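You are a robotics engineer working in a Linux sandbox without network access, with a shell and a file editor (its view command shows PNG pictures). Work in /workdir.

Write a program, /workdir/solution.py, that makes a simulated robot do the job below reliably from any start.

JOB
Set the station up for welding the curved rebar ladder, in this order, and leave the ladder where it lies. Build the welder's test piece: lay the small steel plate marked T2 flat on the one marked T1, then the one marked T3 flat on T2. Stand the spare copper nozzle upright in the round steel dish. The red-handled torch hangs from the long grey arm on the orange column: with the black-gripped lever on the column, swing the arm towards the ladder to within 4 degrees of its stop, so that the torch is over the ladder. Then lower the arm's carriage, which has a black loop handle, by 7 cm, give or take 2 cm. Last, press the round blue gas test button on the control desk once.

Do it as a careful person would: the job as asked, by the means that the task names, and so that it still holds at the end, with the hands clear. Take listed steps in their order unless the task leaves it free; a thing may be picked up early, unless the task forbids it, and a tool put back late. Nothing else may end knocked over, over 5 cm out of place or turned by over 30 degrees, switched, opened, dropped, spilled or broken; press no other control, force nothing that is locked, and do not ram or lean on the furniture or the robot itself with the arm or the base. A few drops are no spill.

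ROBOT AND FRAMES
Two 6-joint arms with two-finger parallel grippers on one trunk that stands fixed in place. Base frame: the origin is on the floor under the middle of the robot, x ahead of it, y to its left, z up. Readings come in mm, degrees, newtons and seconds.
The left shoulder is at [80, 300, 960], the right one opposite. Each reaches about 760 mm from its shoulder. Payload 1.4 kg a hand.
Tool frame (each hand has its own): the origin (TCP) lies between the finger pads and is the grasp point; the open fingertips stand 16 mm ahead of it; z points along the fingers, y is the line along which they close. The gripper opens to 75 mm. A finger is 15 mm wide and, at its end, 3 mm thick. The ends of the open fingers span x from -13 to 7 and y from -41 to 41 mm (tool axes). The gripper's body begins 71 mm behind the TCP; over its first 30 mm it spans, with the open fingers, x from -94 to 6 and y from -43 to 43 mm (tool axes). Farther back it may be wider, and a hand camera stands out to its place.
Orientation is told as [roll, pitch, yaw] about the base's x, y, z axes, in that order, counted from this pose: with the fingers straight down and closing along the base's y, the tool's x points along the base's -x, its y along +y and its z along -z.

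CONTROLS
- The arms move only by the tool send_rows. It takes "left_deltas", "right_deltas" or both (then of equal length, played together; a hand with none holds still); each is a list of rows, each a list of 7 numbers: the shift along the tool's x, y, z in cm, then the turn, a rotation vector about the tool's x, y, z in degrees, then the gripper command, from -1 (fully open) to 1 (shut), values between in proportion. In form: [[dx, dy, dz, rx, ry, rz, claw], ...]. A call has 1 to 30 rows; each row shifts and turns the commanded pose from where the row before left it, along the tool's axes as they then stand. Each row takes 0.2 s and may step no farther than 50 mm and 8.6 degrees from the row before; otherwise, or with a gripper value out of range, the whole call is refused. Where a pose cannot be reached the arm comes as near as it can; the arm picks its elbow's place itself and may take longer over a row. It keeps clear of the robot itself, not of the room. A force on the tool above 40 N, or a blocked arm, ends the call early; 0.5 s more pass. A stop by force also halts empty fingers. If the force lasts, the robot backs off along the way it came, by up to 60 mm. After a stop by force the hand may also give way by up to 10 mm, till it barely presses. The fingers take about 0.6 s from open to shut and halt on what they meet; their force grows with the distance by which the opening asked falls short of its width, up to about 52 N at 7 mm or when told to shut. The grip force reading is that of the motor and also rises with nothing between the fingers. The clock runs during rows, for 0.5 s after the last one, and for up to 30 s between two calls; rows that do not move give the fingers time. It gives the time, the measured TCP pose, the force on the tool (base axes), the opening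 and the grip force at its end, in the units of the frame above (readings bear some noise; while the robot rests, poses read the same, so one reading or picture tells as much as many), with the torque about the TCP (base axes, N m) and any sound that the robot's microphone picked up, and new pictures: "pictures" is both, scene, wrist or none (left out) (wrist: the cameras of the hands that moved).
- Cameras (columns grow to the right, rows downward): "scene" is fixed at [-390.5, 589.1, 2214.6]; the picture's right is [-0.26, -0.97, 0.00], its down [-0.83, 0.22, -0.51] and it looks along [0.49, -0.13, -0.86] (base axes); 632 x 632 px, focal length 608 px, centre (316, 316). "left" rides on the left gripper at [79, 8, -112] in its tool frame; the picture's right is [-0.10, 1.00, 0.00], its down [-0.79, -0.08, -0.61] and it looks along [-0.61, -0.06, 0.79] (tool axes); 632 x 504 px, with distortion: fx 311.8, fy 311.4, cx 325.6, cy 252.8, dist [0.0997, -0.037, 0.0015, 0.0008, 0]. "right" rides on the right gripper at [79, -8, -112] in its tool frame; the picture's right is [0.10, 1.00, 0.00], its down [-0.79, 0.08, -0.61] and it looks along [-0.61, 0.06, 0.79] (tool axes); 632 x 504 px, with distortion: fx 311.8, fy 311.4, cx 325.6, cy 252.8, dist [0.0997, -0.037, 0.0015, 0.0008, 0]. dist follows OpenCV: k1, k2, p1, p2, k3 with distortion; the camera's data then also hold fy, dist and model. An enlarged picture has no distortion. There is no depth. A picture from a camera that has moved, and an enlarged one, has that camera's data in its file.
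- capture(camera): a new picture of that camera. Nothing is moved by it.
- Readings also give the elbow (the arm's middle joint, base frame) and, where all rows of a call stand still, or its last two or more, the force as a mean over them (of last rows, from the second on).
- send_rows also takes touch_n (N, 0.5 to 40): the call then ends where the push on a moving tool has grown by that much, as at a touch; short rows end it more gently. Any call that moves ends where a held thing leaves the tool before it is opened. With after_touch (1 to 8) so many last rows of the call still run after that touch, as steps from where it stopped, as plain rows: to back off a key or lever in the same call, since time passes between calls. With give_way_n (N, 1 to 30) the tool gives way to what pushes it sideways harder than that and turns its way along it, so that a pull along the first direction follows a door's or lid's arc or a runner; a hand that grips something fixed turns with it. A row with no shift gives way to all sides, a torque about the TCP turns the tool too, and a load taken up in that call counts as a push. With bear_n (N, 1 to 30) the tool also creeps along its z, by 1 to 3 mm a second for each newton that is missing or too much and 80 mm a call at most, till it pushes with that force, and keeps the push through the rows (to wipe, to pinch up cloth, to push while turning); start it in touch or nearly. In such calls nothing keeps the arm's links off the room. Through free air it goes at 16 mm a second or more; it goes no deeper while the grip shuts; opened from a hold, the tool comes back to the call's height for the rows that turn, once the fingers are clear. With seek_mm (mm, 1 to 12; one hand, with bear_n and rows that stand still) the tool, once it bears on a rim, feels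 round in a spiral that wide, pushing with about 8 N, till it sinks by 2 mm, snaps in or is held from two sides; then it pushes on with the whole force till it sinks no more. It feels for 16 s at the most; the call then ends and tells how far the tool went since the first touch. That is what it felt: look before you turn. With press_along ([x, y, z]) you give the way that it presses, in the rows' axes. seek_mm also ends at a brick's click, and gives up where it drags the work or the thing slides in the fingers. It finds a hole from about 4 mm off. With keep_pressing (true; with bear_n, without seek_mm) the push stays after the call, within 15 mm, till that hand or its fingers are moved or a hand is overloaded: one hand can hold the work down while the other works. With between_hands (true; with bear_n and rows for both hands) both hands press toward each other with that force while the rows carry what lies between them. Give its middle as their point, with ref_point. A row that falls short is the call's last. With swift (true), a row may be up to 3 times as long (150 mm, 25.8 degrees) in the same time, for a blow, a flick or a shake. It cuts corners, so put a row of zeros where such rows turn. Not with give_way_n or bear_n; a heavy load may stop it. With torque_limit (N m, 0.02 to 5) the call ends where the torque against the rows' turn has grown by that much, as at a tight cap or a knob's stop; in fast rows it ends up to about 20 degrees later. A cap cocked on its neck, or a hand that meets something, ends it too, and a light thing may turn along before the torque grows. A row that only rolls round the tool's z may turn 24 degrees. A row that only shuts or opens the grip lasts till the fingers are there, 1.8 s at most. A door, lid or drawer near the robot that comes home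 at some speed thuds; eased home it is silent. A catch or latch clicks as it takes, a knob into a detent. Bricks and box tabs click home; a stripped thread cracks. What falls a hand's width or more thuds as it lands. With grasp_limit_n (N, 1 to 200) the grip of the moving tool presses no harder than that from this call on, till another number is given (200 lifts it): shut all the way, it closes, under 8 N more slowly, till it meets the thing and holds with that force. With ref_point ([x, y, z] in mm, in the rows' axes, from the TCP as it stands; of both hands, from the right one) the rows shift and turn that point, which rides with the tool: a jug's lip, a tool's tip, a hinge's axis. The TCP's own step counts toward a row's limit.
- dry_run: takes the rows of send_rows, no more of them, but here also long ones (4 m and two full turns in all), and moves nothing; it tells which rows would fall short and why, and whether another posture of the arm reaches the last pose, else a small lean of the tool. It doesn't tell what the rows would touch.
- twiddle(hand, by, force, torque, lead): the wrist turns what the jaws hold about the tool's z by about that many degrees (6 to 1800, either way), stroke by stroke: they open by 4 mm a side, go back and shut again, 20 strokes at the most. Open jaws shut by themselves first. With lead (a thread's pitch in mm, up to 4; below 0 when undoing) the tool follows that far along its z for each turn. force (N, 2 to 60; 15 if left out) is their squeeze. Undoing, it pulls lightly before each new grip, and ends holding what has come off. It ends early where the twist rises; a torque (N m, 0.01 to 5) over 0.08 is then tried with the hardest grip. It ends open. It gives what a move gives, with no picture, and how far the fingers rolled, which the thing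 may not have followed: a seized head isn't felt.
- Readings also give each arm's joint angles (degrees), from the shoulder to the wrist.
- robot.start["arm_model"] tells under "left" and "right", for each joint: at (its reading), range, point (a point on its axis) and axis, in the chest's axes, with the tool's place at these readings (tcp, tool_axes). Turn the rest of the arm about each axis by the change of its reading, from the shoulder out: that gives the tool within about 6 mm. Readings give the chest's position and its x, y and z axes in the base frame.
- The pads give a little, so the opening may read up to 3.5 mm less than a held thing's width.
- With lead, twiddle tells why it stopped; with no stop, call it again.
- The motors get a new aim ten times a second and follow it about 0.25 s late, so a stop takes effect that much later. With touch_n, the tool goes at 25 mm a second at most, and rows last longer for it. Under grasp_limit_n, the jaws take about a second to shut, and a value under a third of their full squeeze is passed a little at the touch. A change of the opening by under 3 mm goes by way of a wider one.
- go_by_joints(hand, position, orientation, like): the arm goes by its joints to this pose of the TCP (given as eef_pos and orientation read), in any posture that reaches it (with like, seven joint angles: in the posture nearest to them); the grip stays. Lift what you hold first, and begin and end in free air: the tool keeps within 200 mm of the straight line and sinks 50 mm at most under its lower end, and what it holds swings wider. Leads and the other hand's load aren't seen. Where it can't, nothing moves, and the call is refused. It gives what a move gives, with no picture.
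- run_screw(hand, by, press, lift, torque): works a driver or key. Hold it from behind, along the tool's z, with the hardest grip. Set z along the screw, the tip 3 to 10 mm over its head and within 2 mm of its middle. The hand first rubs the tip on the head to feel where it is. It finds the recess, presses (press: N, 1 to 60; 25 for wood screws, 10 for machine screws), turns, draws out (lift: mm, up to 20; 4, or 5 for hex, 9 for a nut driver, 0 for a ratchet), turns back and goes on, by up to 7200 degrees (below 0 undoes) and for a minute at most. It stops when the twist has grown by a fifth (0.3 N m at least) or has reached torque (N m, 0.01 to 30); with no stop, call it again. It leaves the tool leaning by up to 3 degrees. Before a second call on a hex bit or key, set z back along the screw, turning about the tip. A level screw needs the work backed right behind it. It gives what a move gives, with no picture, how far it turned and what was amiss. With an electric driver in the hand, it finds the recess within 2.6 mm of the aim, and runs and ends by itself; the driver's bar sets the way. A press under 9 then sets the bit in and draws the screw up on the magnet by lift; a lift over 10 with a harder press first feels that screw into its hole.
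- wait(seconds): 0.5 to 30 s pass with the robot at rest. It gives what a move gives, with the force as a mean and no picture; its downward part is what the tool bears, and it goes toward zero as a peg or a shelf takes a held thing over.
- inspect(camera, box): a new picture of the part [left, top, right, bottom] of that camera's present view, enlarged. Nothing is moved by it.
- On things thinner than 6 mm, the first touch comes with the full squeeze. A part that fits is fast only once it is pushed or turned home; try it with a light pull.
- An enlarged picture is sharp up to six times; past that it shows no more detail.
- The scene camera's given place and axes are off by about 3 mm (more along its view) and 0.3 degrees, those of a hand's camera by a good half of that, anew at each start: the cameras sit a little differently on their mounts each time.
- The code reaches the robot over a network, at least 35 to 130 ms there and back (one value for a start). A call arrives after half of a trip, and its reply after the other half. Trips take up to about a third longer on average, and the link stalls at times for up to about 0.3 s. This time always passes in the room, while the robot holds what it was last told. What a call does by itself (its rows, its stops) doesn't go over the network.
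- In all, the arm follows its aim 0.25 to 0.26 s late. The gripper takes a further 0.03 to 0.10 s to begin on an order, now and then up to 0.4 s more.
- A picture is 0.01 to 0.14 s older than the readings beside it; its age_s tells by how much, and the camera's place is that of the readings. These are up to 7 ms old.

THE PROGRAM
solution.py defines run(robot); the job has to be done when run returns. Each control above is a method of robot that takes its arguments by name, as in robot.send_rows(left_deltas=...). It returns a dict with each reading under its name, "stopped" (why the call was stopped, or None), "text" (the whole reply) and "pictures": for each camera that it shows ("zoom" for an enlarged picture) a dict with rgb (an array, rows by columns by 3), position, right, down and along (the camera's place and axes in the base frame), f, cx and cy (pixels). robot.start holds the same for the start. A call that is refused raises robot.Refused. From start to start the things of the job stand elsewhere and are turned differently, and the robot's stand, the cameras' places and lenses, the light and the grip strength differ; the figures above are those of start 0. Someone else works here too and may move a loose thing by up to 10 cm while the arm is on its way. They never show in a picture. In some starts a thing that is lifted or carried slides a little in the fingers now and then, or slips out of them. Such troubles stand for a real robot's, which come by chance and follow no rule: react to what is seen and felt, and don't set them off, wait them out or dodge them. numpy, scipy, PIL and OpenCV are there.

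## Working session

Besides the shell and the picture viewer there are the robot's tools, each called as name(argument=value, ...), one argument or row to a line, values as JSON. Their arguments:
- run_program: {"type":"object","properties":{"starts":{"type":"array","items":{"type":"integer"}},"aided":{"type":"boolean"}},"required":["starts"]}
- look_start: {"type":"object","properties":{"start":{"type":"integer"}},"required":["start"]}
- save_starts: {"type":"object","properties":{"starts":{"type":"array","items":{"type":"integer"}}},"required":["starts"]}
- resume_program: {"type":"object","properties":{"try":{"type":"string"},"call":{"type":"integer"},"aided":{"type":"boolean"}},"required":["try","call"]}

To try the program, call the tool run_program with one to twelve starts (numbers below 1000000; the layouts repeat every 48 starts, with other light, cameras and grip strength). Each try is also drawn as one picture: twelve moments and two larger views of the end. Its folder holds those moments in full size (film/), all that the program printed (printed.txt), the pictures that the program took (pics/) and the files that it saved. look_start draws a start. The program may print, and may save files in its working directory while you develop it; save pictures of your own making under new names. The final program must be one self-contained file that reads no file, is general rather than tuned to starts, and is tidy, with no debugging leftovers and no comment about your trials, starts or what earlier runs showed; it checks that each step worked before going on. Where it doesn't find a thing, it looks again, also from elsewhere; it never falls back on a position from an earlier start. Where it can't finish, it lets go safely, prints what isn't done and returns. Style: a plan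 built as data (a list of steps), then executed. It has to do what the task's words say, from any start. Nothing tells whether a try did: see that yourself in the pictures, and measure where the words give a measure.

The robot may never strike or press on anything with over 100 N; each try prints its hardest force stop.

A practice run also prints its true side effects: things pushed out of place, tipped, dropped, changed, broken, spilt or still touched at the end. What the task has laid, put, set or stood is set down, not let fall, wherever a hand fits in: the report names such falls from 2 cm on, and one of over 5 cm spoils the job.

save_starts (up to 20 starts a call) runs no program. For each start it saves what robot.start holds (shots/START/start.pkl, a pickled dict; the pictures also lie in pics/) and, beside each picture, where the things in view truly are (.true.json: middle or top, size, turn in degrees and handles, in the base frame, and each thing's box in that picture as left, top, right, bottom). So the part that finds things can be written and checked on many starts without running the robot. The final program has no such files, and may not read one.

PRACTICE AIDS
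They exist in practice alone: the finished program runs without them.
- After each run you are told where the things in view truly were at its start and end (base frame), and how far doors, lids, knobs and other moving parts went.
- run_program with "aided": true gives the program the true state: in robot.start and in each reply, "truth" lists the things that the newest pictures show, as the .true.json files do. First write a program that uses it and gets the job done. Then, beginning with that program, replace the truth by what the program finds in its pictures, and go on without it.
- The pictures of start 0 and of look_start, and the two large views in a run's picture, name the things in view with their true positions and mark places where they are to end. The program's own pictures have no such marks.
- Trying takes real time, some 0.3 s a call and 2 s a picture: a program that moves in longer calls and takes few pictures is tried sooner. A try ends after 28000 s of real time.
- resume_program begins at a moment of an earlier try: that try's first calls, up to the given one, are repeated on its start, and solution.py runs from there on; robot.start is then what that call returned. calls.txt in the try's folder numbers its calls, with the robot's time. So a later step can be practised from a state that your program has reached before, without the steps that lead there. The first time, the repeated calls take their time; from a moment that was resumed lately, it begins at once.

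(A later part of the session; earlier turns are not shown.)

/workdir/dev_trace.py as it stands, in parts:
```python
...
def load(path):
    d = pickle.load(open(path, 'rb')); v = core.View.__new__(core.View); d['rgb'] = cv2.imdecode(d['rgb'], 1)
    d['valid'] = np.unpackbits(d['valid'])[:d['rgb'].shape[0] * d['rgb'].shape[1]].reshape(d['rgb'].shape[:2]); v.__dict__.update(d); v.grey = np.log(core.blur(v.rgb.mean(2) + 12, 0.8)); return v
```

View /workdir/runs/040_start43/film.png

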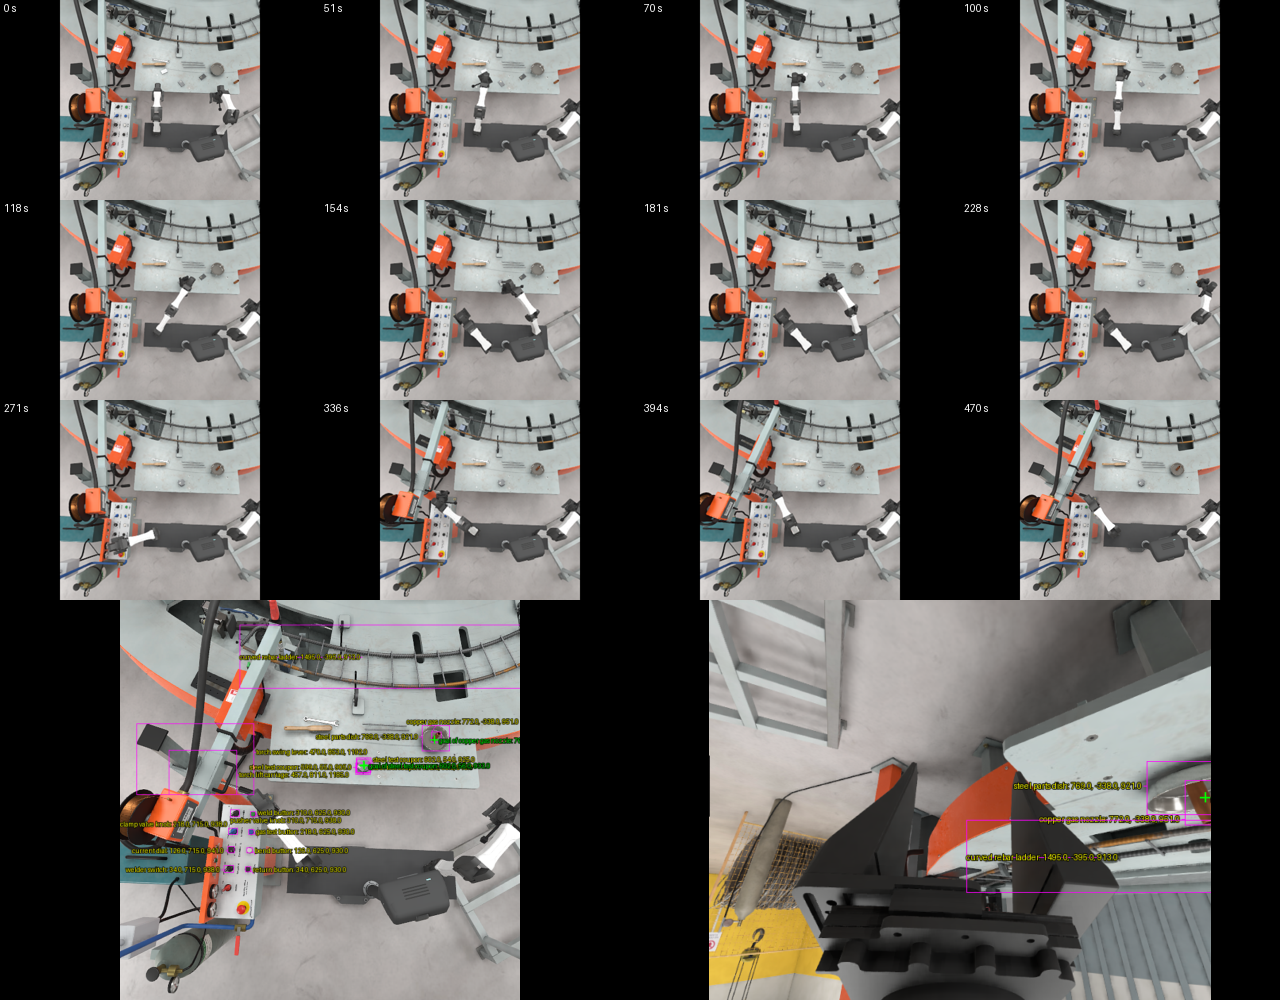

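run_program(
  starts=[87,86,115,127,117,107,122,100],
)

```text
start 87: the program ran to its end; ended at 471 s after 244 calls; force stops 0; side effects: none; picture: runs/041_start87/film.png
truly, at the start (base frame, mm): steel test coupon middle [556.0, -256.0, 905.0], turned 52.0 degrees; steel test coupon middle [465.0, -309.0, 905.0], turned -163.0 degrees; steel test coupon middle [326.0, -554.0, 905.0], turned -37.0 degrees; copper gas nozzle middle [38.0, -711.0, 936.0], turned 117.0 degrees; steel parts dish middle [271.0, -718.0, 921.0], turned -93.0 degrees; torch swing lever middle [902.0, 303.0, 1192.0], turned to 25.0 degrees (shut 0.0, open 32.0); torch lift carriage middle [875.0, 268.0, 1257.0], slid to 90.0 (shut -8.0, open 100.0); gas test button middle [561.0, 323.0, 930.0], slid to -0.0 (shut 0.0, open 5.0); curved rebar ladder middle [742.0, -1301.0, 913.0], turned 135.0 degrees; bend button middle [496.0, 388.0, 930.0], slid to -0.0 (shut 0.0, open 5.0); current dial middle [559.0, 452.0, 941.0], turned to 0.0 degrees (shut 0.0, open 240.0); weld button middle [626.0, 258.0, 930.0], slid to -0.0 (shut 0.0, open 5.0); welder switch middle [494.0, 517.0, 938.0], turned to 0.0 degrees (shut 0.0, open 76.0); clamp valve knob middle [624.0, 387.0, 938.0], turned to 0.0 degrees (shut 0.0, open 76.0); main switch middle [429.0, 582.0, 938.0], turned to 0.0 degrees (shut 0.0, open 76.0); pusher valve knob middle [689.0, 322.0, 938.0], turned to 0.0 degrees (shut 0.0, open 76.0)
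truly, at the end (base frame, mm): steel test coupon middle [466.0, -308.0, 925.0], turned 17.0 degrees; copper gas nozzle middle [272.0, -722.0, 951.0], turned 145.0 degrees; steel parts dish middle [271.0, -718.0, 921.0], turned -93.0 degrees; torch swing lever middle [900.0, 306.0, 1192.0], turned to 0.0 degrees (shut 0.0, open 32.0); torch lift carriage middle [861.0, 285.0, 1188.0], slid to 21.2 (shut -8.0, open 100.0); gas test button middle [561.0, 323.0, 930.0], slid to -0.0 (shut 0.0, open 5.0); curved rebar ladder middle [742.0, -1301.0, 913.0], turned 135.0 degrees; emergency stop button middle [304.0, 587.0, 960.0], slid to 0.0 (shut 0.0, open 7.0); return button middle [431.0, 453.0, 930.0], slid to -0.0 (shut 0.0, open 5.0); main switch middle [429.0, 582.0, 938.0], turned to 0.0 degrees (shut 0.0, open 76.0); bend button middle [496.0, 388.0, 930.0], slid to -0.0 (shut 0.0, open 5.0); welder switch middle [494.0, 517.0, 938.0], turned to 0.0 degrees (shut 0.0, open 76.0); current dial middle [559.0, 452.0, 941.0], turned to 0.0 degrees (shut 0.0, open 240.0)
truly, parts that move: torch swing lever turns from 0 (shut) to 32 (open) degrees: 25 at the start, -0 to 25 on the way, 0 at the end; torch lift carriage slides from -8 (shut) to 100 (open) mm: 90 at the start, 21.2 to 90 on the way, 21.2 at the end; gas test button slides from 0 (shut) to 5 (open) mm: -0 at the start, -0 to 5 on the way, -0 at the end; bend button slides from 0 (shut) to 5 (open) mm: -0 at the start, -0 to -0 on the way, -0 at the end; current dial turns from 0 (shut) to 240 (open) degrees: 0 at the start, 0 to 0 on the way, 0 at the end; weld button slides from 0 (shut) to 5 (open) mm: -0 at the start, -0 to -0 on the way, -0 at the end; welder switch turns from 0 (shut) to 76 (open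) degrees: 0 at the start, 0 to 0 on the way, 0 at the end; clamp valve knob turns from 0 (shut) to 76 (open) degrees: 0 at the start, 0 to 0 on the way, 0 at the end

start 86: the program ran to its end; ended at 414 s after 214 calls; force stops 0; side effects: none; picture: runs/041_start86/film.png
truly, at the start (base frame, mm): steel test coupon middle [485.0, 97.0, 905.0], turned -115.0 degrees; steel test coupon middle [496.0, -37.0, 905.0], turned 70.0 degrees; steel test coupon middle [617.0, -193.0, 905.0], turned 125.0 degrees; copper gas nozzle middle [564.0, -532.0, 936.0], turned -58.0 degrees; steel parts dish middle [542.0, -344.0, 921.0], turned -179.0 degrees; torch swing lever middle [423.0, 852.0, 1192.0], turned to 25.0 degrees (shut 0.0, open 32.0); torch lift carriage middle [429.0, 809.0, 1257.0], slid to 90.0 (shut -8.0, open 100.0); gas test button middle [168.0, 625.0, 930.0], slid to -0.0 (shut 0.0, open 5.0); curved rebar ladder middle [1445.0, -395.0, 913.0], turned 180.0 degrees; weld button middle [260.0, 625.0, 930.0], slid to -0.0 (shut 0.0, open 5.0); wire brush middle [755.0, 360.0, 920.0], turned -87.0 degrees; ribbed cross bar middle [682.0, -174.0, 904.0], turned -88.0 degrees; spanner middle [815.0, 290.0, 904.0], turned -96.0 degrees; ribbed cross bar middle [712.0, -162.0, 904.0], turned -89.0 degrees; pusher valve knob middle [260.0, 715.0, 938.0], turned to 0.0 degrees (shut 0.0, open 76.0)
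truly, at the end (base frame, mm): steel test coupon middle [497.0, -39.0, 915.0], turned -110.0 degrees; steel test coupon middle [496.0, -37.0, 905.0], turned 70.0 degrees; steel test coupon middle [497.0, -36.0, 925.0], turned 71.0 degrees; copper gas nozzle middle [549.0, -343.0, 951.0], turned -48.0 degrees; steel parts dish middle [542.0, -344.0, 921.0], turned -179.0 degrees; torch swing lever middle [420.0, 853.0, 1192.0], turned to 0.0 degrees (shut 0.0, open 32.0); torch lift carriage middle [407.0, 811.0, 1191.0], slid to 23.7 (shut -8.0, open 100.0); gas test button middle [168.0, 625.0, 930.0], slid to -0.0 (shut 0.0, open 5.0); curved rebar ladder middle [1445.0, -395.0, 913.0], turned 180.0 degrees; weld button middle [260.0, 625.0, 930.0], slid to -0.0 (shut 0.0, open 5.0); bend button middle [76.0, 625.0, 930.0], slid to -0.0 (shut 0.0, open 5.0); clamp valve knob middle [168.0, 715.0, 938.0], turned to 0.0 degrees (shut 0.0, open 76.0); return button middle [-16.0, 625.0, 930.0], slid to -0.0 (shut 0.0, open 5.0); pusher valve knob middle [260.0, 715.0, 938.0], turned to 0.0 degrees (shut 0.0, open 76.0); current dial middle [76.0, 715.0, 941.0], turned to 0.0 degrees (shut 0.0, open 240.0); welder switch middle [-16.0, 715.0, 938.0], turned to 0.0 degrees (shut 0.0, open 76.0)
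truly, parts that move: torch swing lever turns from 0 (shut) to 32 (open) degrees: 25 at the start, -0 to 25 on the way, 0 at the end; torch lift carriage slides from -8 (shut) to 100 (open) mm: 90 at the start, 23.7 to 90 on the way, 23.7 at the end; gas test button slides from 0 (shut) to 5 (open) mm: -0 at the start, -0 to 5 on the way, -0 at the end; weld button slides from 0 (shut) to 5 (open) mm: -0 at the start, -0 to -0 on the way, -0 at the end; pusher valve knob turns from 0 (shut) to 76 (open) degrees: 0 at the start, 0 to 0 on the way, 0 at the end; bend button slides from 0 (shut) to 5 (open) mm: -0 at the start, -0 to -0 on the way, -0 at the end; clamp valve knob turns from 0 (shut) to 76 (open) degrees: 0 at the start, 0 to 0 on the way, 0 at the end; return button slides from 0 (shut) to 5 (open) mm: -0 at the start, -0 to -0 on the way, -0 at the end

start 115: the program ran to its end; ended at 436 s after 223 calls; force stops 0; side effects: none; picture: runs/041_start115/film.png
truly, at the start (base frame, mm): steel test coupon middle [457.0, -533.0, 905.0], turned -71.0 degrees; steel test coupon middle [375.0, -583.0, 905.0], turned 93.0 degrees; steel test coupon middle [282.0, -648.0, 905.0], turned -2.0 degrees; copper gas nozzle middle [13.0, -892.0, 936.0], turned -17.0 degrees; steel parts dish middle [109.0, -827.0, 921.0], turned -38.0 degrees; torch swing lever middle [867.0, 197.0, 1192.0], turned to 25.0 degrees (shut 0.0, open 32.0); torch lift carriage middle [840.0, 162.0, 1257.0], slid to 90.0 (shut -8.0, open 100.0); gas test button middle [525.0, 217.0, 930.0], slid to -0.0 (shut 0.0, open 5.0); curved rebar ladder middle [707.0, -1407.0, 913.0], turned 135.0 degrees; return button middle [395.0, 347.0, 930.0], slid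 to -0.0 (shut 0.0, open 5.0); welder switch middle [459.0, 411.0, 938.0], turned to 0.0 degrees (shut 0.0, open 76.0); current dial middle [524.0, 346.0, 941.0], turned to 0.0 degrees (shut 0.0, open 240.0); ribbed cross bar middle [335.0, -723.0, 904.0], turned -133.0 degrees; main switch middle [394.0, 476.0, 938.0], turned to 0.0 degrees (shut 0.0, open 76.0); ribbed cross bar middle [365.0, -735.0, 904.0], turned -134.0 degrees; clamp valve knob middle [589.0, 281.0, 938.0], turned to 0.0 degrees (shut 0.0, open 76.0)
truly, at the end (base frame, mm): steel test coupon middle [375.0, -583.0, 925.0], turned -87.0 degrees; copper gas nozzle middle [110.0, -832.0, 951.0], turned 14.0 degrees; steel parts dish middle [109.0, -827.0, 921.0], turned -38.0 degrees; torch swing lever middle [865.0, 200.0, 1192.0], turned to 0.0 degrees (shut 0.0, open 32.0); torch lift carriage middle [826.0, 179.0, 1189.0], slid to 21.9 (shut -8.0, open 100.0); gas test button middle [525.0, 217.0, 930.0], slid to -0.0 (shut 0.0, open 5.0); curved rebar ladder middle [707.0, -1407.0, 913.0], turned 135.0 degrees; emergency stop button middle [269.0, 481.0, 960.0], slid to 0.0 (shut 0.0, open 7.0); main switch middle [394.0, 476.0, 938.0], turned to 0.0 degrees (shut 0.0, open 76.0); return button middle [395.0, 347.0, 930.0], slid to -0.0 (shut 0.0, open 5.0); air supply lever middle [167.0, 611.0, 893.0], turned to 0.0 degrees (shut 0.0, open 90.0); welder switch middle [459.0, 411.0, 938.0], turned to 0.0 degrees (shut 0.0, open 76.0); bend button middle [460.0, 282.0, 930.0], slid to -0.0 (shut 0.0, open 5.0); current dial middle [524.0, 346.0, 941.0], turned to 0.0 degrees (shut 0.0, open 240.0); clamp valve knob middle [589.0, 281.0, 938.0], turned to 0.0 degrees (shut 0.0, open 76.0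)
truly, parts that move: torch swing lever turns from 0 (shut) to 32 (open) degrees: 25 at the start, -0 to 25 on the way, 0 at the end; torch lift carriage slides from -8 (shut) to 100 (open) mm: 90 at the start, 21.9 to 90 on the way, 21.9 at the end; gas test button slides from 0 (shut) to 5 (open) mm: -0 at the start, -0 to 5 on the way, -0 at the end; return button slides from 0 (shut) to 5 (open) mm: -0 at the start, -0 to -0 on the way, -0 at the end; welder switch turns from 0 (shut) to 76 (open) degrees: 0 at the start, 0 to 0 on the way, 0 at the end; current dial turns from 0 (shut) to 240 (open) degrees: 0 at the start, 0 to 0 on the way, 0 at the end; main switch turns from 0 (shut) to 76 (open) degrees: 0 at the start, 0 to 0 on the way, 0 at the end; clamp valve knob turns from 0 (shut) to 76 (open) degrees: 0 at the start, 0 to 0 on the way, 0 at the end

start 127: the program ran to its end; ended at 456 s after 254 calls; force stops 0; side effects: none; picture: runs/041_start127/film.png
truly, at the start (base frame, mm): steel test coupon middle [513.0, -515.0, 905.0], turned 59.0 degrees; steel test coupon middle [375.0, -498.0, 905.0], turned -48.0 degrees; steel test coupon middle [445.0, -575.0, 905.0], turned -65.0 degrees; copper gas nozzle middle [112.0, -704.0, 936.0], turned 87.0 degrees; steel parts dish middle [260.0, -610.0, 921.0], turned -88.0 degrees; torch swing lever middle [867.0, 197.0, 1192.0], turned to 25.0 degrees (shut 0.0, open 32.0); torch lift carriage middle [840.0, 162.0, 1257.0], slid to 90.0 (shut -8.0, open 100.0); gas test button middle [525.0, 217.0, 930.0], slid to -0.0 (shut 0.0, open 5.0); curved rebar ladder middle [707.0, -1407.0, 913.0], turned 135.0 degrees; return button middle [395.0, 347.0, 930.0], slid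 to -0.0 (shut 0.0, open 5.0); bend button middle [460.0, 282.0, 930.0], slid to -0.0 (shut 0.0, open 5.0); welder switch middle [459.0, 411.0, 938.0], turned to 0.0 degrees (shut 0.0, open 76.0); current dial middle [524.0, 346.0, 941.0], turned to 0.0 degrees (shut 0.0, open 240.0); main switch middle [394.0, 476.0, 938.0], turned to 0.0 degrees (shut 0.0, open 76.0); clamp valve knob middle [589.0, 281.0, 938.0], turned to 0.0 degrees (shut 0.0, open 76.0); weld button middle [590.0, 152.0, 930.0], slid to -0.0 (shut 0.0, open 5.0)
truly, at the end (base frame, mm): steel test coupon middle [373.0, -498.0, 915.0], turned 132.0 degrees; steel test coupon middle [375.0, -498.0, 905.0], turned -48.0 degrees; steel test coupon middle [375.0, -498.0, 925.0], turned -49.0 degrees; copper gas nozzle middle [262.0, -614.0, 951.0], turned 106.0 degrees; steel parts dish middle [260.0, -610.0, 921.0], turned -88.0 degrees; torch swing lever middle [865.0, 200.0, 1192.0], turned to 0.0 degrees (shut 0.0, open 32.0); torch lift carriage middle [826.0, 179.0, 1185.0], slid to 17.6 (shut -8.0, open 100.0); gas test button middle [525.0, 217.0, 930.0], slid to -0.0 (shut 0.0, open 5.0); curved rebar ladder middle [707.0, -1407.0, 913.0], turned 135.0 degrees; emergency stop button middle [269.0, 481.0, 960.0], slid to 0.0 (shut 0.0, open 7.0); main switch middle [394.0, 476.0, 938.0], turned to 0.0 degrees (shut 0.0, open 76.0); return button middle [395.0, 347.0, 930.0], slid to -0.0 (shut 0.0, open 5.0); air supply lever middle [167.0, 611.0, 893.0], turned to 0.0 degrees (shut 0.0, open 90.0); welder switch middle [459.0, 411.0, 938.0], turned to 0.0 degrees (shut 0.0, open 76.0); bend button middle [460.0, 282.0, 930.0], slid to -0.0 (shut 0.0, open 5.0); current dial middle [524.0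, 346.0, 941.0], turned to 0.0 degrees (shut 0.0, open 240.0)
truly, parts that move: torch swing lever turns from 0 (shut) to 32 (open) degrees: 25 at the start, -0 to 25 on the way, 0 at the end; torch lift carriage slides from -8 (shut) to 100 (open) mm: 90 at the start, 17.6 to 90 on the way, 17.6 at the end; gas test button slides from 0 (shut) to 5 (open) mm: -0 at the start, -0 to 5 on the way, -0 at the end; return button slides from 0 (shut) to 5 (open) mm: -0 at the start, -0 to -0 on the way, -0 at the end; bend button slides from 0 (shut) to 5 (open) mm: -0 at the start, -0 to -0 on the way, -0 at the end; welder switch turns from 0 (shut) to 76 (open) degrees: 0 at the start, 0 to 0 on the way, 0 at the end; current dial turns from 0 (shut) to 240 (open) degrees: 0 at the start, 0 to 0 on the way, 0 at the end; main switch turns from 0 (shut) to 76 (open) degrees: 0 at the start, 0 to 0 on the way, 0 at the end
lay plate T2 on T1: T2 is no longer where it was

start 117: the program ran to its end; ended at 432 s after 239 calls; force stops 0; side effects: none; picture: runs/041_start117/film.png
truly, at the start (base frame, mm): steel test coupon middle [625.0, 136.0, 905.0], turned 25.0 degrees; steel test coupon middle [614.0, 46.0, 905.0], turned -79.0 degrees; steel test coupon middle [451.0, -74.0, 905.0], turned 113.0 degrees; copper gas nozzle middle [504.0, -441.0, 936.0], turned 43.0 degrees; steel parts dish middle [522.0, -262.0, 921.0], turned 124.0 degrees; torch swing lever middle [273.0, 952.0, 1192.0], turned to 25.0 degrees (shut 0.0, open 32.0); torch lift carriage middle [279.0, 909.0, 1257.0], slid to 90.0 (shut -8.0, open 100.0); gas test button middle [18.0, 725.0, 930.0], slid to -0.0 (shut 0.0, open 5.0); curved rebar ladder middle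 [1295.0, -295.0, 913.0], turned 180.0 degrees; wire brush middle [605.0, 460.0, 920.0], turned -87.0 degrees; spanner middle [665.0, 390.0, 904.0], turned -96.0 degrees
truly, at the end (base frame, mm): steel test coupon middle [614.0, 46.0, 905.0], turned -79.0 degrees; steel test coupon middle [622.0, 40.0, 925.0], turned 121.0 degrees; copper gas nozzle middle [528.0, -260.0, 951.0], turned 67.0 degrees; steel parts dish middle [522.0, -262.0, 921.0], turned 124.0 degrees; torch swing lever middle [270.0, 953.0, 1192.0], turned to 0.0 degrees (shut 0.0, open 32.0); torch lift carriage middle [257.0, 911.0, 1190.0], slid to 22.3 (shut -8.0, open 100.0); gas test button middle [18.0, 725.0, 930.0], slid to -0.0 (shut 0.0, open 5.0); curved rebar ladder middle [1295.0, -295.0, 913.0], turned 180.0 degrees; weld button middle [110.0, 725.0, 930.0], slid to -0.0 (shut 0.0, open 5.0); wire brush middle [605.0, 460.0, 920.0], turned -87.0 degrees; pusher valve knob middle [110.0, 815.0, 938.0], turned to 0.0 degrees (shut 0.0, open 76.0); torch arm middle [336.0, 852.0, 1274.0], slid to 100.0 (shut 0.0, open 220.0); spanner middle [665.0, 390.0, 904.0], turned -96.0 degrees; clamp valve knob middle [18.0, 815.0, 938.0], turned to 0.0 degrees (shut 0.0, open 76.0)
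truly, parts that move: torch swing lever turns from 0 (shut) to 32 (open) degrees: 25 at the start, -0 to 25 on the way, 0 at the end; torch lift carriage slides from -8 (shut) to 100 (open) mm: 90 at the start, 22.3 to 90 on the way, 22.3 at the end; gas test button slides from 0 (shut) to 5 (open) mm: -0 at the start, -0 to 5 on the way, -0 at the end; weld button slides from 0 (shut) to 5 (open) mm: -0 at the start, -0 to -0 on the way, -0 at the end; pusher valve knob turns from 0 (shut) to 76 (open) degrees: 0 at the start, 0 to 0 on the way, 0 at the end; clamp valve knob turns from 0 (shut) to 76 (open) degrees: 0 at the start, 0 to 0 on the way, 0 at the end; near outer centring finger slides from 0 (shut) to 170 (open) mm: 0 at the start, 0 to 0 on the way, 0 at the end; bend button slides from 0 (shut) to 5 (open) mm: -0 at the start, -0 to -0 on the way, -0 at the end

start 107: the program ran to its end; ended at 514 s after 255 calls; force stops 0; side effects: none; picture: runs/041_start107/film.png
truly, at the start (base frame, mm): steel test coupon middle [519.0, -345.0, 905.0], turned -163.0 degrees; steel test coupon middle [467.0, -547.0, 905.0], turned -109.0 degrees; steel test coupon middle [318.0, -544.0, 905.0], turned -138.0 degrees; copper gas nozzle middle [264.0, -854.0, 936.0], turned 46.0 degrees; steel parts dish middle [153.0, -763.0, 921.0], turned 62.0 degrees; torch swing lever middle [867.0, 197.0, 1192.0], turned to 25.0 degrees (shut 0.0, open 32.0); torch lift carriage middle [840.0, 162.0, 1257.0], slid to 90.0 (shut -8.0, open 100.0); gas test button middle [525.0, 217.0, 930.0], slid to -0.0 (shut 0.0, open 5.0); curved rebar ladder middle [707.0, -1407.0, 913.0], turned 135.0 degrees; return button middle [395.0, 347.0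, 930.0], slid to -0.0 (shut 0.0, open 5.0); bend button middle [460.0, 282.0, 930.0], slid to -0.0 (shut 0.0, open 5.0); welder switch middle [459.0, 411.0, 938.0], turned to 0.0 degrees (shut 0.0, open 76.0); emergency stop button middle [269.0, 481.0, 960.0], slid to 0.0 (shut 0.0, open 7.0); current dial middle [524.0, 346.0, 941.0], turned to 0.0 degrees (shut 0.0, open 240.0); main switch middle [394.0, 476.0, 938.0], turned to 0.0 degrees (shut 0.0, open 76.0); clamp valve knob middle [589.0, 281.0, 938.0], turned to 0.0 degrees (shut 0.0, open 76.0)
truly, at the end (base frame, mm): steel test coupon middle [469.0, -548.0, 915.0], turned 92.0 degrees; steel test coupon middle [467.0, -547.0, 905.0], turned -109.0 degrees; steel test coupon middle [468.0, -548.0, 925.0], turned 92.0 degrees; copper gas nozzle middle [153.0, -767.0, 951.0], turned 35.0 degrees; steel parts dish middle [153.0, -763.0, 921.0], turned 62.0 degrees; torch swing lever middle [865.0, 200.0, 1192.0], turned to 0.0 degrees (shut 0.0, open 32.0); torch lift carriage middle [826.0, 179.0, 1186.0], slid to 18.8 (shut -8.0, open 100.0); gas test button middle [525.0, 217.0, 930.0], slid to -0.0 (shut 0.0, open 5.0); curved rebar ladder middle [707.0, -1407.0, 913.0], turned 135.0 degrees; emergency stop button middle [269.0, 481.0, 960.0], slid to 0.0 (shut 0.0, open 7.0); air gauge needle middle [348.0, 569.0, 988.0], turned to -0.0 degrees (shut 0.0, open 270.0); ammeter needle middle [404.0, 513.0, 988.0], turned to -0.0 degrees (shut 0.0, open 270.0); main switch middle [394.0, 476.0, 938.0], turned to 0.0 degrees (shut 0.0, open 76.0); return button middle [395.0, 347.0, 930.0], slid to -0.0 (shut 0.0, open 5.0); air supply lever middle [167.0, 611.0, 893.0], turned to 0.0 degrees (shut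 0.0, open 90.0); welder switch middle [459.0, 411.0, 938.0], turned to 0.0 degrees (shut 0.0, open 76.0)
truly, parts that move: torch swing lever turns from 0 (shut) to 32 (open) degrees: 25 at the start, -0 to 25 on the way, 0 at the end; torch lift carriage slides from -8 (shut) to 100 (open) mm: 90 at the start, 18.8 to 90 on the way, 18.8 at the end; gas test button slides from 0 (shut) to 5 (open) mm: -0 at the start, -0 to 5 on the way, -0 at the end; return button slides from 0 (shut) to 5 (open) mm: -0 at the start, -0 to -0 on the way, -0 at the end; bend button slides from 0 (shut) to 5 (open) mm: -0 at the start, -0 to -0 on the way, -0 at the end; welder switch turns from 0 (shut) to 76 (open) degrees: 0 at the start, 0 to 0 on the way, 0 at the end; emergency stop button slides from 0 (shut) to 7 (open) mm: 0 at the start, 0 to 0 on the way, 0 at the end; current dial turns from 0 (shut) to 240 (open) degrees: 0 at the start, 0 to 0 on the way, 0 at the end
lay plate T2 on T1: the right arm was stopped: stopped in row 5 (right hand): the held thing left the tool; the commanded pose is now the measured one
lay plate T2 on T1: the right arm was stopped: stopped in row 2 (right hand): the held thing left the tool; the commanded pose is now the measured one

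start 122: the program ran to its end; ended at 455 s after 227 calls; force stops 0; side effects: none; picture: runs/041_start122/film.png
truly, at the start (base frame, mm): steel test coupon middle [475.0, 161.0, 905.0], turned -44.0 degrees; steel test coupon middle [613.0, 14.0, 905.0], turned -151.0 degrees; steel test coupon middle [487.0, -33.0, 905.0], turned -164.0 degrees; copper gas nozzle middle [508.0, -374.0, 936.0], turned 80.0 degrees; steel parts dish middle [626.0, -327.0, 921.0], turned 8.0 degrees; torch swing lever middle [273.0, 952.0, 1192.0], turned to 25.0 degrees (shut 0.0, open 32.0); torch lift carriage middle [279.0, 909.0, 1257.0], slid to 90.0 (shut -8.0, open 100.0); gas test button middle [18.0, 725.0, 930.0], slid to -0.0 (shut 0.0, open 5.0); curved rebar ladder middle [1295.0, -295.0, 913.0], turned 180.0 degrees; wire brush middle [605.0, 460.0, 920.0], turned -87.0 degrees; spanner middle [665.0, 390.0, 904.0], turned -96.0 degrees
truly, at the end (base frame, mm): steel test coupon middle [615.0, 9.0, 915.0], turned 9.0 degrees; steel test coupon middle [613.0, 14.0, 905.0], turned -151.0 degrees; steel test coupon middle [621.0, 11.0, 925.0], turned -172.0 degrees; copper gas nozzle middle [634.0, -328.0, 951.0], turned 89.0 degrees; steel parts dish middle [626.0, -327.0, 921.0], turned 7.0 degrees; torch swing lever middle [270.0, 953.0, 1192.0], turned to 0.0 degrees (shut 0.0, open 32.0); torch lift carriage middle [257.0, 911.0, 1186.0], slid to 19.0 (shut -8.0, open 100.0); gas test button middle [18.0, 725.0, 930.0], slid to -0.0 (shut 0.0, open 5.0); curved rebar ladder middle [1295.0, -295.0, 913.0], turned 180.0 degrees; weld button middle [110.0, 725.0, 930.0], slid to -0.0 (shut 0.0, open 5.0); wire brush middle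 [605.0, 460.0, 920.0], turned -87.0 degrees; pusher valve knob middle [110.0, 815.0, 938.0], turned to 0.0 degrees (shut 0.0, open 76.0); spanner middle [665.0, 390.0, 904.0], turned -96.0 degrees; torch arm middle [336.0, 852.0, 1271.0], slid to 100.0 (shut 0.0, open 220.0); clamp valve knob middle [18.0, 815.0, 938.0], turned to 0.0 degrees (shut 0.0, open 76.0)
truly, parts that move: torch swing lever turns from 0 (shut) to 32 (open) degrees: 25 at the start, -0 to 25 on the way, 0 at the end; torch lift carriage slides from -8 (shut) to 100 (open) mm: 90 at the start, 19 to 90 on the way, 19 at the end; gas test button slides from 0 (shut) to 5 (open) mm: -0 at the start, -0 to 5 on the way, -0 at the end; weld button slides from 0 (shut) to 5 (open) mm: -0 at the start, -0 to -0 on the way, -0 at the end; pusher valve knob turns from 0 (shut) to 76 (open) degrees: 0 at the start, 0 to 0 on the way, 0 at the end; clamp valve knob turns from 0 (shut) to 76 (open) degrees: 0 at the start, 0 to 0 on the way, 0 at the end; near outer centring finger slides from 0 (shut) to 170 (open) mm: 0 at the start, 0 to 0 on the way, 0 at the end; bend button slides from 0 (shut) to 5 (open) mm: -0 at the start, -0 to -0 on the way, -0 at the end
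lay plate T3 on T2: T3 is no longer where it was

start 100: the program ran to its end; ended at 403 s after 213 calls; force stops 0; side effects: none; picture: runs/041_start100/film.png
truly, at the start (base frame, mm): steel test coupon middle [603.0, -9.0, 905.0], turned -129.0 degrees; steel test coupon middle [633.0, -184.0, 905.0], turned -52.0 degrees; steel test coupon middle [547.0, -163.0, 905.0], turned -74.0 degrees; copper gas nozzle middle [711.0, -454.0, 936.0], turned -15.0 degrees; steel parts dish middle [579.0, -365.0, 921.0], turned 173.0 degrees; torch swing lever middle [423.0, 902.0, 1192.0], turned to 25.0 degrees (shut 0.0, open 32.0); torch lift carriage middle [429.0, 859.0, 1257.0], slid to 90.0 (shut -8.0, open 100.0); gas test button middle [168.0, 675.0, 930.0], slid to -0.0 (shut 0.0, open 5.0); curved rebar ladder middle [1445.0, -345.0, 913.0], turned 180.0 degrees; ribbed cross bar middle [745.0, -195.0, 904.0], turned -88.0 degrees; wire brush middle [755.0, 410.0, 920.0], turned -87.0 degrees; ribbed cross bar middle [775.0, -183.0, 904.0], turned -89.0 degrees; weld button middle [260.0, 675.0, 930.0], slid to -0.0 (shut 0.0, open 5.0); spanner middle [815.0, 340.0, 904.0], turned -96.0 degrees; ribbed cross bar middle [805.0, -171.0, 904.0], turned -91.0 degrees
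truly, at the end (base frame, mm): steel test coupon middle [637.0, -184.0, 915.0], turned 148.0 degrees; steel test coupon middle [633.0, -184.0, 905.0], turned -52.0 degrees; steel test coupon middle [639.0, -184.0, 925.0], turned -51.0 degrees; copper gas nozzle middle [584.0, -365.0, 951.0], turned -34.0 degrees; steel parts dish middle [579.0, -365.0, 921.0], turned 173.0 degrees; torch swing lever middle [420.0, 903.0, 1192.0], turned to 0.0 degrees (shut 0.0, open 32.0); torch lift carriage middle [407.0, 861.0, 1188.0], slid to 20.7 (shut -8.0, open 100.0); gas test button middle [168.0, 675.0, 930.0], slid to -0.0 (shut 0.0, open 5.0); curved rebar ladder middle [1445.0, -345.0, 913.0], turned 180.0 degrees; weld button middle [260.0, 675.0, 930.0], slid to -0.0 (shut 0.0, open 5.0); pusher valve knob middle [260.0, 765.0, 938.0], turned to 0.0 degrees (shut 0.0, open 76.0); bend button middle [76.0, 675.0, 930.0], slid to -0.0 (shut 0.0, open 5.0); clamp valve knob middle [168.0, 765.0, 938.0], turned to 0.0 degrees (shut 0.0, open 76.0); current dial middle [76.0, 765.0, 941.0], turned to 0.0 degrees (shut 0.0, open 240.0); return button middle [-16.0, 675.0, 930.0], slid to -0.0 (shut 0.0, open 5.0); torch arm middle [486.0, 802.0, 1272.0], slid to 100.0 (shut 0.0, open 220.0)
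truly, parts that move: torch swing lever turns from 0 (shut) to 32 (open) degrees: 25 at the start, -0 to 25 on the way, 0 at the end; torch lift carriage slides from -8 (shut) to 100 (open) mm: 90 at the start, 20.7 to 90 on the way, 20.7 at the end; gas test button slides from 0 (shut) to 5 (open) mm: -0 at the start, -0 to 5 on the way, -0 at the end; weld button slides from 0 (shut) to 5 (open) mm: -0 at the start, -0 to -0 on the way, -0 at the end; pusher valve knob turns from 0 (shut) to 76 (open) degrees: 0 at the start, 0 to 0 on the way, 0 at the end; bend button slides from 0 (shut) to 5 (open) mm: -0 at the start, -0 to -0 on the way, -0 at the end; clamp valve knob turns from 0 (shut) to 76 (open) degrees: 0 at the start, 0 to 0 on the way, 0 at the end; current dial turns from 0 (shut) to 240 (open) degrees: 0 at the start, 0 to 0 on the way, 0 at the end
```

```bash
cd /workdir && ls runs/041_start87/pics | head -8; ls runs/041_start87/pics | wc -l; cat $(ls runs/041_start87/pics/*right.json | sed -n 5p) | head -c 900
```

```text
000_left.json
000_left.png
000_right.json
000_right.png
000_scene.json
000_scene.png
008_zoom.json
008_zoom.png
156
{"position": [488.5, -364.5, 1010.3], "right": [-0.8493, 0.5274, -0.0227], "down": [0.1993, 0.3603, 0.9113], "along": [0.4888, 0.7694, -0.4112], "f": 311.8, "cx": 325.6, "cy": 252.8, "fy": 311.4, "dist": [0.0997, -0.037, 0.0015, 0.0008, 0], "model": "radial", "age_s": 0.023}
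```

```bash
cd /workdir && cat > t49.py <<'E'
import json,glob,cv2,numpy as np,sys
rows=[]
for run,P in (('041_start87',(466,-308,925)),('041_start115',(375,-583,925)),('041_start117',(618,43,925))):
    t=[]
    for j in sorted(glob.glob(f'runs/{run}/pics/*.json')):
        if 'scene' in j or 'zoom' in j: continue
        c=json.load(open(j)); d=np.array(P)-c['position']; z=d@c['along']
        if z<60 or np.linalg.norm(d)>330: continue
        u=c['cx']+c['f']*(d@c['right'])/z; v=c['cy']+c['f']*(d@c['down'])/z
        if not(40<u<590 and 40<v<470): continue
        im=cv2.imread(j[:-4]+'png'); r=int(c['f']*70/z)
        im=cv2.resize(cv2.getRectSubPix(im,(2*r,2*r),(float(u),float(v))),(170,170),interpolation=cv2.INTER_CUBIC)[::-1,::-1].copy()
        cv2.putText(im,run[9:]+':'+j.split('/')[-1][:3],(2,12),0,0.45,(0,255,255),1); t.append(im)
    t=[t[i] for i in np.linspace(0,len(t)-1,8).round().astype(int)]
    rows.append(np.hstack(t))
cv2.imwrite('v/order.png',np.vstack(rows))
E
python3 t49.py
```

```text
(no output)
```

View /workdir/v/order.png

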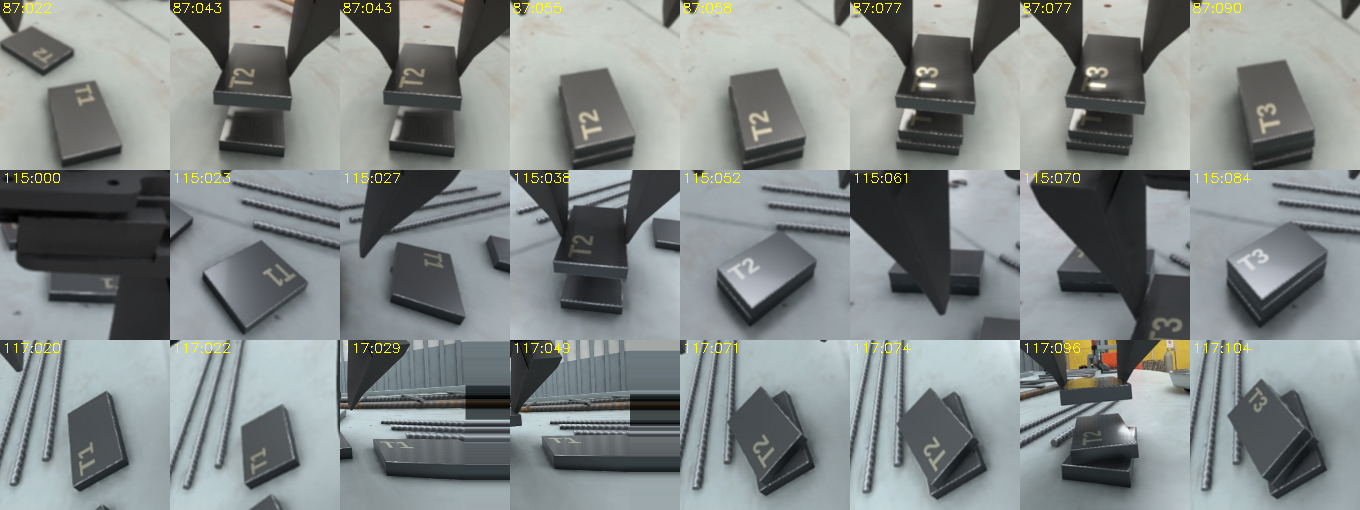

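run_program(
  starts=[144,145,146,147,149,150,151,152,153,154,156,157],
)

```text
start 144: the program ran to its end; ended at 423 s after 213 calls; force stops 0; side effects: none; picture: runs/042_start144/film.png
truly, at the start (base frame, mm): steel test coupon middle [463.0, 116.0, 905.0], turned -26.0 degrees; steel test coupon middle [580.0, 129.0, 905.0], turned 60.0 degrees; steel test coupon middle [546.0, -11.0, 905.0], turned 93.0 degrees; copper gas nozzle middle [608.0, -378.0, 936.0], turned -23.0 degrees; steel parts dish middle [386.0, -221.0, 921.0], turned -178.0 degrees; torch swing lever middle [273.0, 952.0, 1192.0], turned to 25.0 degrees (shut 0.0, open 32.0); torch lift carriage middle [279.0, 909.0, 1257.0], slid to 90.0 (shut -8.0, open 100.0); gas test button middle [18.0, 725.0, 930.0], slid to -0.0 (shut 0.0, open 5.0); curved rebar ladder middle [1295.0, -295.0, 913.0], turned 180.0 degrees; wire brush middle [605.0, 460.0, 920.0], turned -87.0 degrees; spanner middle [665.0, 390.0, 904.0], turned -96.0 degrees
truly, at the end (base frame, mm): steel test coupon middle [580.0, 129.0, 905.0], turned 60.0 degrees; steel test coupon middle [580.0, 126.0, 925.0], turned 40.0 degrees; copper gas nozzle middle [391.0, -219.0, 951.0], turned -11.0 degrees; steel parts dish middle [386.0, -221.0, 921.0], turned -178.0 degrees; torch swing lever middle [270.0, 953.0, 1192.0], turned to 0.0 degrees (shut 0.0, open 32.0); torch lift carriage middle [257.0, 911.0, 1193.0], slid to 25.4 (shut -8.0, open 100.0); gas test button middle [18.0, 725.0, 930.0], slid to -0.0 (shut 0.0, open 5.0); curved rebar ladder middle [1295.0, -295.0, 913.0], turned 180.0 degrees; weld button middle [110.0, 725.0, 930.0], slid to -0.0 (shut 0.0, open 5.0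); wire brush middle [605.0, 460.0, 920.0], turned -87.0 degrees; pusher valve knob middle [110.0, 815.0, 938.0], turned to 0.0 degrees (shut 0.0, open 76.0); torch arm middle [336.0, 852.0, 1277.0], slid to 100.0 (shut 0.0, open 220.0); spanner middle [665.0, 390.0, 904.0], turned -96.0 degrees; clamp valve knob middle [18.0, 815.0, 938.0], turned to 0.0 degrees (shut 0.0, open 76.0)
truly, parts that move: torch swing lever turns from 0 (shut) to 32 (open) degrees: 25 at the start, -0 to 25 on the way, 0 at the end; torch lift carriage slides from -8 (shut) to 100 (open) mm: 90 at the start, 25.4 to 90 on the way, 25.4 at the end; gas test button slides from 0 (shut) to 5 (open) mm: -0 at the start, -0 to 5 on the way, -0 at the end; weld button slides from 0 (shut) to 5 (open) mm: -0 at the start, -0 to -0 on the way, -0 at the end; pusher valve knob turns from 0 (shut) to 76 (open) degrees: 0 at the start, 0 to 0 on the way, 0 at the end; clamp valve knob turns from 0 (shut) to 76 (open) degrees: 0 at the start, 0 to 0 on the way, 0 at the end; near outer centring finger slides from 0 (shut) to 170 (open) mm: 0 at the start, 0 to 0 on the way, 0 at the end; bend button slides from 0 (shut) to 5 (open) mm: -0 at the start, -0 to -0 on the way, -0 at the end

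start 145: the program ran to its end; ended at 457 s after 221 calls; force stops 0; side effects: none; picture: runs/042_start145/film.png
truly, at the start (base frame, mm): steel test coupon middle [673.0, 72.0, 905.0], turned 5.0 degrees; steel test coupon middle [590.0, -70.0, 905.0], turned -174.0 degrees; steel test coupon middle [562.0, -209.0, 905.0], turned -70.0 degrees; copper gas nozzle middle [636.0, -455.0, 936.0], turned 126.0 degrees; steel parts dish middle [563.0, -344.0, 921.0], turned -2.0 degrees; torch swing lever middle [473.0, 852.0, 1192.0], turned to 25.0 degrees (shut 0.0, open 32.0); torch lift carriage middle [479.0, 809.0, 1257.0], slid to 90.0 (shut -8.0, open 100.0); gas test button middle [218.0, 625.0, 930.0], slid to -0.0 (shut 0.0, open 5.0); curved rebar ladder middle [1495.0, -395.0, 913.0], turned 180.0 degrees; weld button middle [310.0, 625.0, 930.0], slid to -0.0 (shut 0.0, open 5.0); ribbed cross bar middle [666.0, -174.0, 904.0], turned -88.0 degrees; wire brush middle [805.0, 360.0, 920.0], turned -87.0 degrees; ribbed cross bar middle [696.0, -162.0, 904.0], turned -89.0 degrees; pusher valve knob middle [310.0, 715.0, 938.0], turned to 0.0 degrees (shut 0.0, open 76.0); ribbed cross bar middle [726.0, -150.0, 904.0], turned -91.0 degrees
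truly, at the end (base frame, mm): steel test coupon middle [592.0, -74.0, 915.0], turned -14.0 degrees; steel test coupon middle [590.0, -70.0, 905.0], turned -174.0 degrees; steel test coupon middle [590.0, -74.0, 925.0], turned -54.0 degrees; copper gas nozzle middle [567.0, -344.0, 951.0], turned 136.0 degrees; steel parts dish middle [563.0, -344.0, 921.0], turned -2.0 degrees; torch swing lever middle [470.0, 853.0, 1192.0], turned to 0.0 degrees (shut 0.0, open 32.0); torch lift carriage middle [457.0, 811.0, 1184.0], slid to 16.9 (shut -8.0, open 100.0); gas test button middle [218.0, 625.0, 930.0], slid to -0.0 (shut 0.0, open 5.0); curved rebar ladder middle [1495.0, -395.0, 913.0], turned 180.0 degrees; weld button middle [310.0, 625.0, 930.0], slid to -0.0 (shut 0.0, open 5.0); pusher valve knob middle [310.0, 715.0, 938.0], turned to 0.0 degrees (shut 0.0, open 76.0); bend button middle [126.0, 625.0, 930.0], slid to -0.0 (shut 0.0, open 5.0); clamp valve knob middle [218.0, 715.0, 938.0], turned to 0.0 degrees (shut 0.0, open 76.0); current dial middle [126.0, 715.0, 941.0], turned to 0.0 degrees (shut 0.0, open 240.0); return button middle [34.0, 625.0, 930.0], slid to -0.0 (shut 0.0, open 5.0); welder switch middle [34.0, 715.0, 938.0], turned to 0.0 degrees (shut 0.0, open 76.0)
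truly, parts that move: torch swing lever turns from 0 (shut) to 32 (open) degrees: 25 at the start, -0 to 25 on the way, 0 at the end; torch lift carriage slides from -8 (shut) to 100 (open) mm: 90 at the start, 16.9 to 90 on the way, 16.9 at the end; gas test button slides from 0 (shut) to 5 (open) mm: -0 at the start, -0 to 5 on the way, -0 at the end; weld button slides from 0 (shut) to 5 (open) mm: -0 at the start, -0 to -0 on the way, -0 at the end; pusher valve knob turns from 0 (shut) to 76 (open) degrees: 0 at the start, 0 to 0 on the way, 0 at the end; return button slides from 0 (shut) to 5 (open) mm: -0 at the start, -0 to -0 on the way, -0 at the end; clamp valve knob turns from 0 (shut) to 76 (open) degrees: 0 at the start, 0 to 0 on the way, 0 at the end; emergency stop button slides from 0 (shut) to 7 (open) mm: 0 at the start, 0 to 0 on the way, 0 at the end

start 146: the program ran to its end; ended at 486 s after 234 calls; force stops 0; side effects: none; picture: runs/042_start146/film.png
truly, at the start (base frame, mm): steel test coupon middle [538.0, 213.0, 905.0], turned -8.0 degrees; steel test coupon middle [549.0, 94.0, 905.0], turned -30.0 degrees; steel test coupon middle [436.0, -20.0, 905.0], turned -121.0 degrees; copper gas nozzle middle [525.0, -424.0, 936.0], turned 133.0 degrees; steel parts dish middle [501.0, -190.0, 921.0], turned 116.0 degrees; torch swing lever middle [273.0, 952.0, 1192.0], turned to 25.0 degrees (shut 0.0, open 32.0); torch lift carriage middle [279.0, 909.0, 1257.0], slid to 90.0 (shut -8.0, open 100.0); gas test button middle [18.0, 725.0, 930.0], slid to -0.0 (shut 0.0, open 5.0); curved rebar ladder middle [1295.0, -295.0, 913.0], turned 180.0 degrees; wire brush middle [605.0, 460.0, 920.0], turned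 -87.0 degrees; spanner middle [665.0, 390.0, 904.0], turned -96.0 degrees
truly, at the end (base frame, mm): steel test coupon middle [549.0, 93.0, 915.0], turned -30.0 degrees; steel test coupon middle [549.0, 94.0, 905.0], turned -30.0 degrees; steel test coupon middle [552.0, 97.0, 925.0], turned -161.0 degrees; copper gas nozzle middle [507.0, -188.0, 951.0], turned 165.0 degrees; steel parts dish middle [501.0, -190.0, 921.0], turned 116.0 degrees; torch swing lever middle [270.0, 953.0, 1192.0], turned to 0.0 degrees (shut 0.0, open 32.0); torch lift carriage middle [257.0, 911.0, 1186.0], slid to 18.9 (shut -8.0, open 100.0); gas test button middle [18.0, 725.0, 930.0], slid to -0.0 (shut 0.0, open 5.0); curved rebar ladder middle [1295.0, -295.0, 913.0], turned 180.0 degrees; weld button middle [110.0, 725.0, 930.0], slid to -0.0 (shut 0.0, open 5.0); wire brush middle [605.0, 460.0, 920.0], turned -87.0 degrees; pusher valve knob middle [110.0, 815.0, 938.0], turned to 0.0 degrees (shut 0.0, open 76.0); torch arm middle [336.0, 852.0, 1271.0], slid to 100.0 (shut 0.0, open 220.0); spanner middle [665.0, 390.0, 904.0], turned -96.0 degrees; clamp valve knob middle [18.0, 815.0, 938.0], turned to 0.0 degrees (shut 0.0, open 76.0)
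truly, parts that move: torch swing lever turns from 0 (shut) to 32 (open) degrees: 25 at the start, -0 to 25 on the way, 0 at the end; torch lift carriage slides from -8 (shut) to 100 (open) mm: 90 at the start, 18.9 to 90 on the way, 18.9 at the end; gas test button slides from 0 (shut) to 5 (open) mm: -0 at the start, -0 to 5 on the way, -0 at the end; weld button slides from 0 (shut) to 5 (open) mm: -0 at the start, -0 to -0 on the way, -0 at the end; pusher valve knob turns from 0 (shut) to 76 (open) degrees: 0 at the start, 0 to 0 on the way, 0 at the end; clamp valve knob turns from 0 (shut) to 76 (open) degrees: 0 at the start, 0 to 0 on the way, 0 at the end; near outer centring finger slides from 0 (shut) to 170 (open) mm: 0 at the start, 0 to 0 on the way, 0 at the end; return button slides from 0 (shut) to 5 (open) mm: -0 at the start, -0 to -0 on the way, -0 at the end
lay plate T2 on T1: T2 is no longer where it was

start 147: the program ran to its end; ended at 469 s after 231 calls; force stops 0; side effects: none; picture: runs/042_start147/film.png
truly, at the start (base frame, mm): steel test coupon middle [495.0, 304.0, 905.0], turned -137.0 degrees; steel test coupon middle [389.0, 84.0, 905.0], turned 46.0 degrees; steel test coupon middle [486.0, -59.0, 905.0], turned 54.0 degrees; copper gas nozzle middle [587.0, -384.0, 936.0], turned -117.0 degrees; steel parts dish middle [611.0, -218.0, 921.0], turned 38.0 degrees; torch swing lever middle [273.0, 952.0, 1192.0], turned to 25.0 degrees (shut 0.0, open 32.0); torch lift carriage middle [279.0, 909.0, 1257.0], slid to 90.0 (shut -8.0, open 100.0); gas test button middle [18.0, 725.0, 930.0], slid to -0.0 (shut 0.0, open 5.0); curved rebar ladder middle [1295.0, -295.0, 913.0], turned 180.0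 degrees; wire brush middle [605.0, 460.0, 920.0], turned -87.0 degrees; spanner middle [665.0, 390.0, 904.0], turned -96.0 degrees; ribbed cross bar middle [595.0, 27.0, 904.0], turned -88.0 degrees; ribbed cross bar middle [625.0, 39.0, 904.0], turned -89.0 degrees; ribbed cross bar middle [655.0, 51.0, 904.0], turned -91.0 degrees
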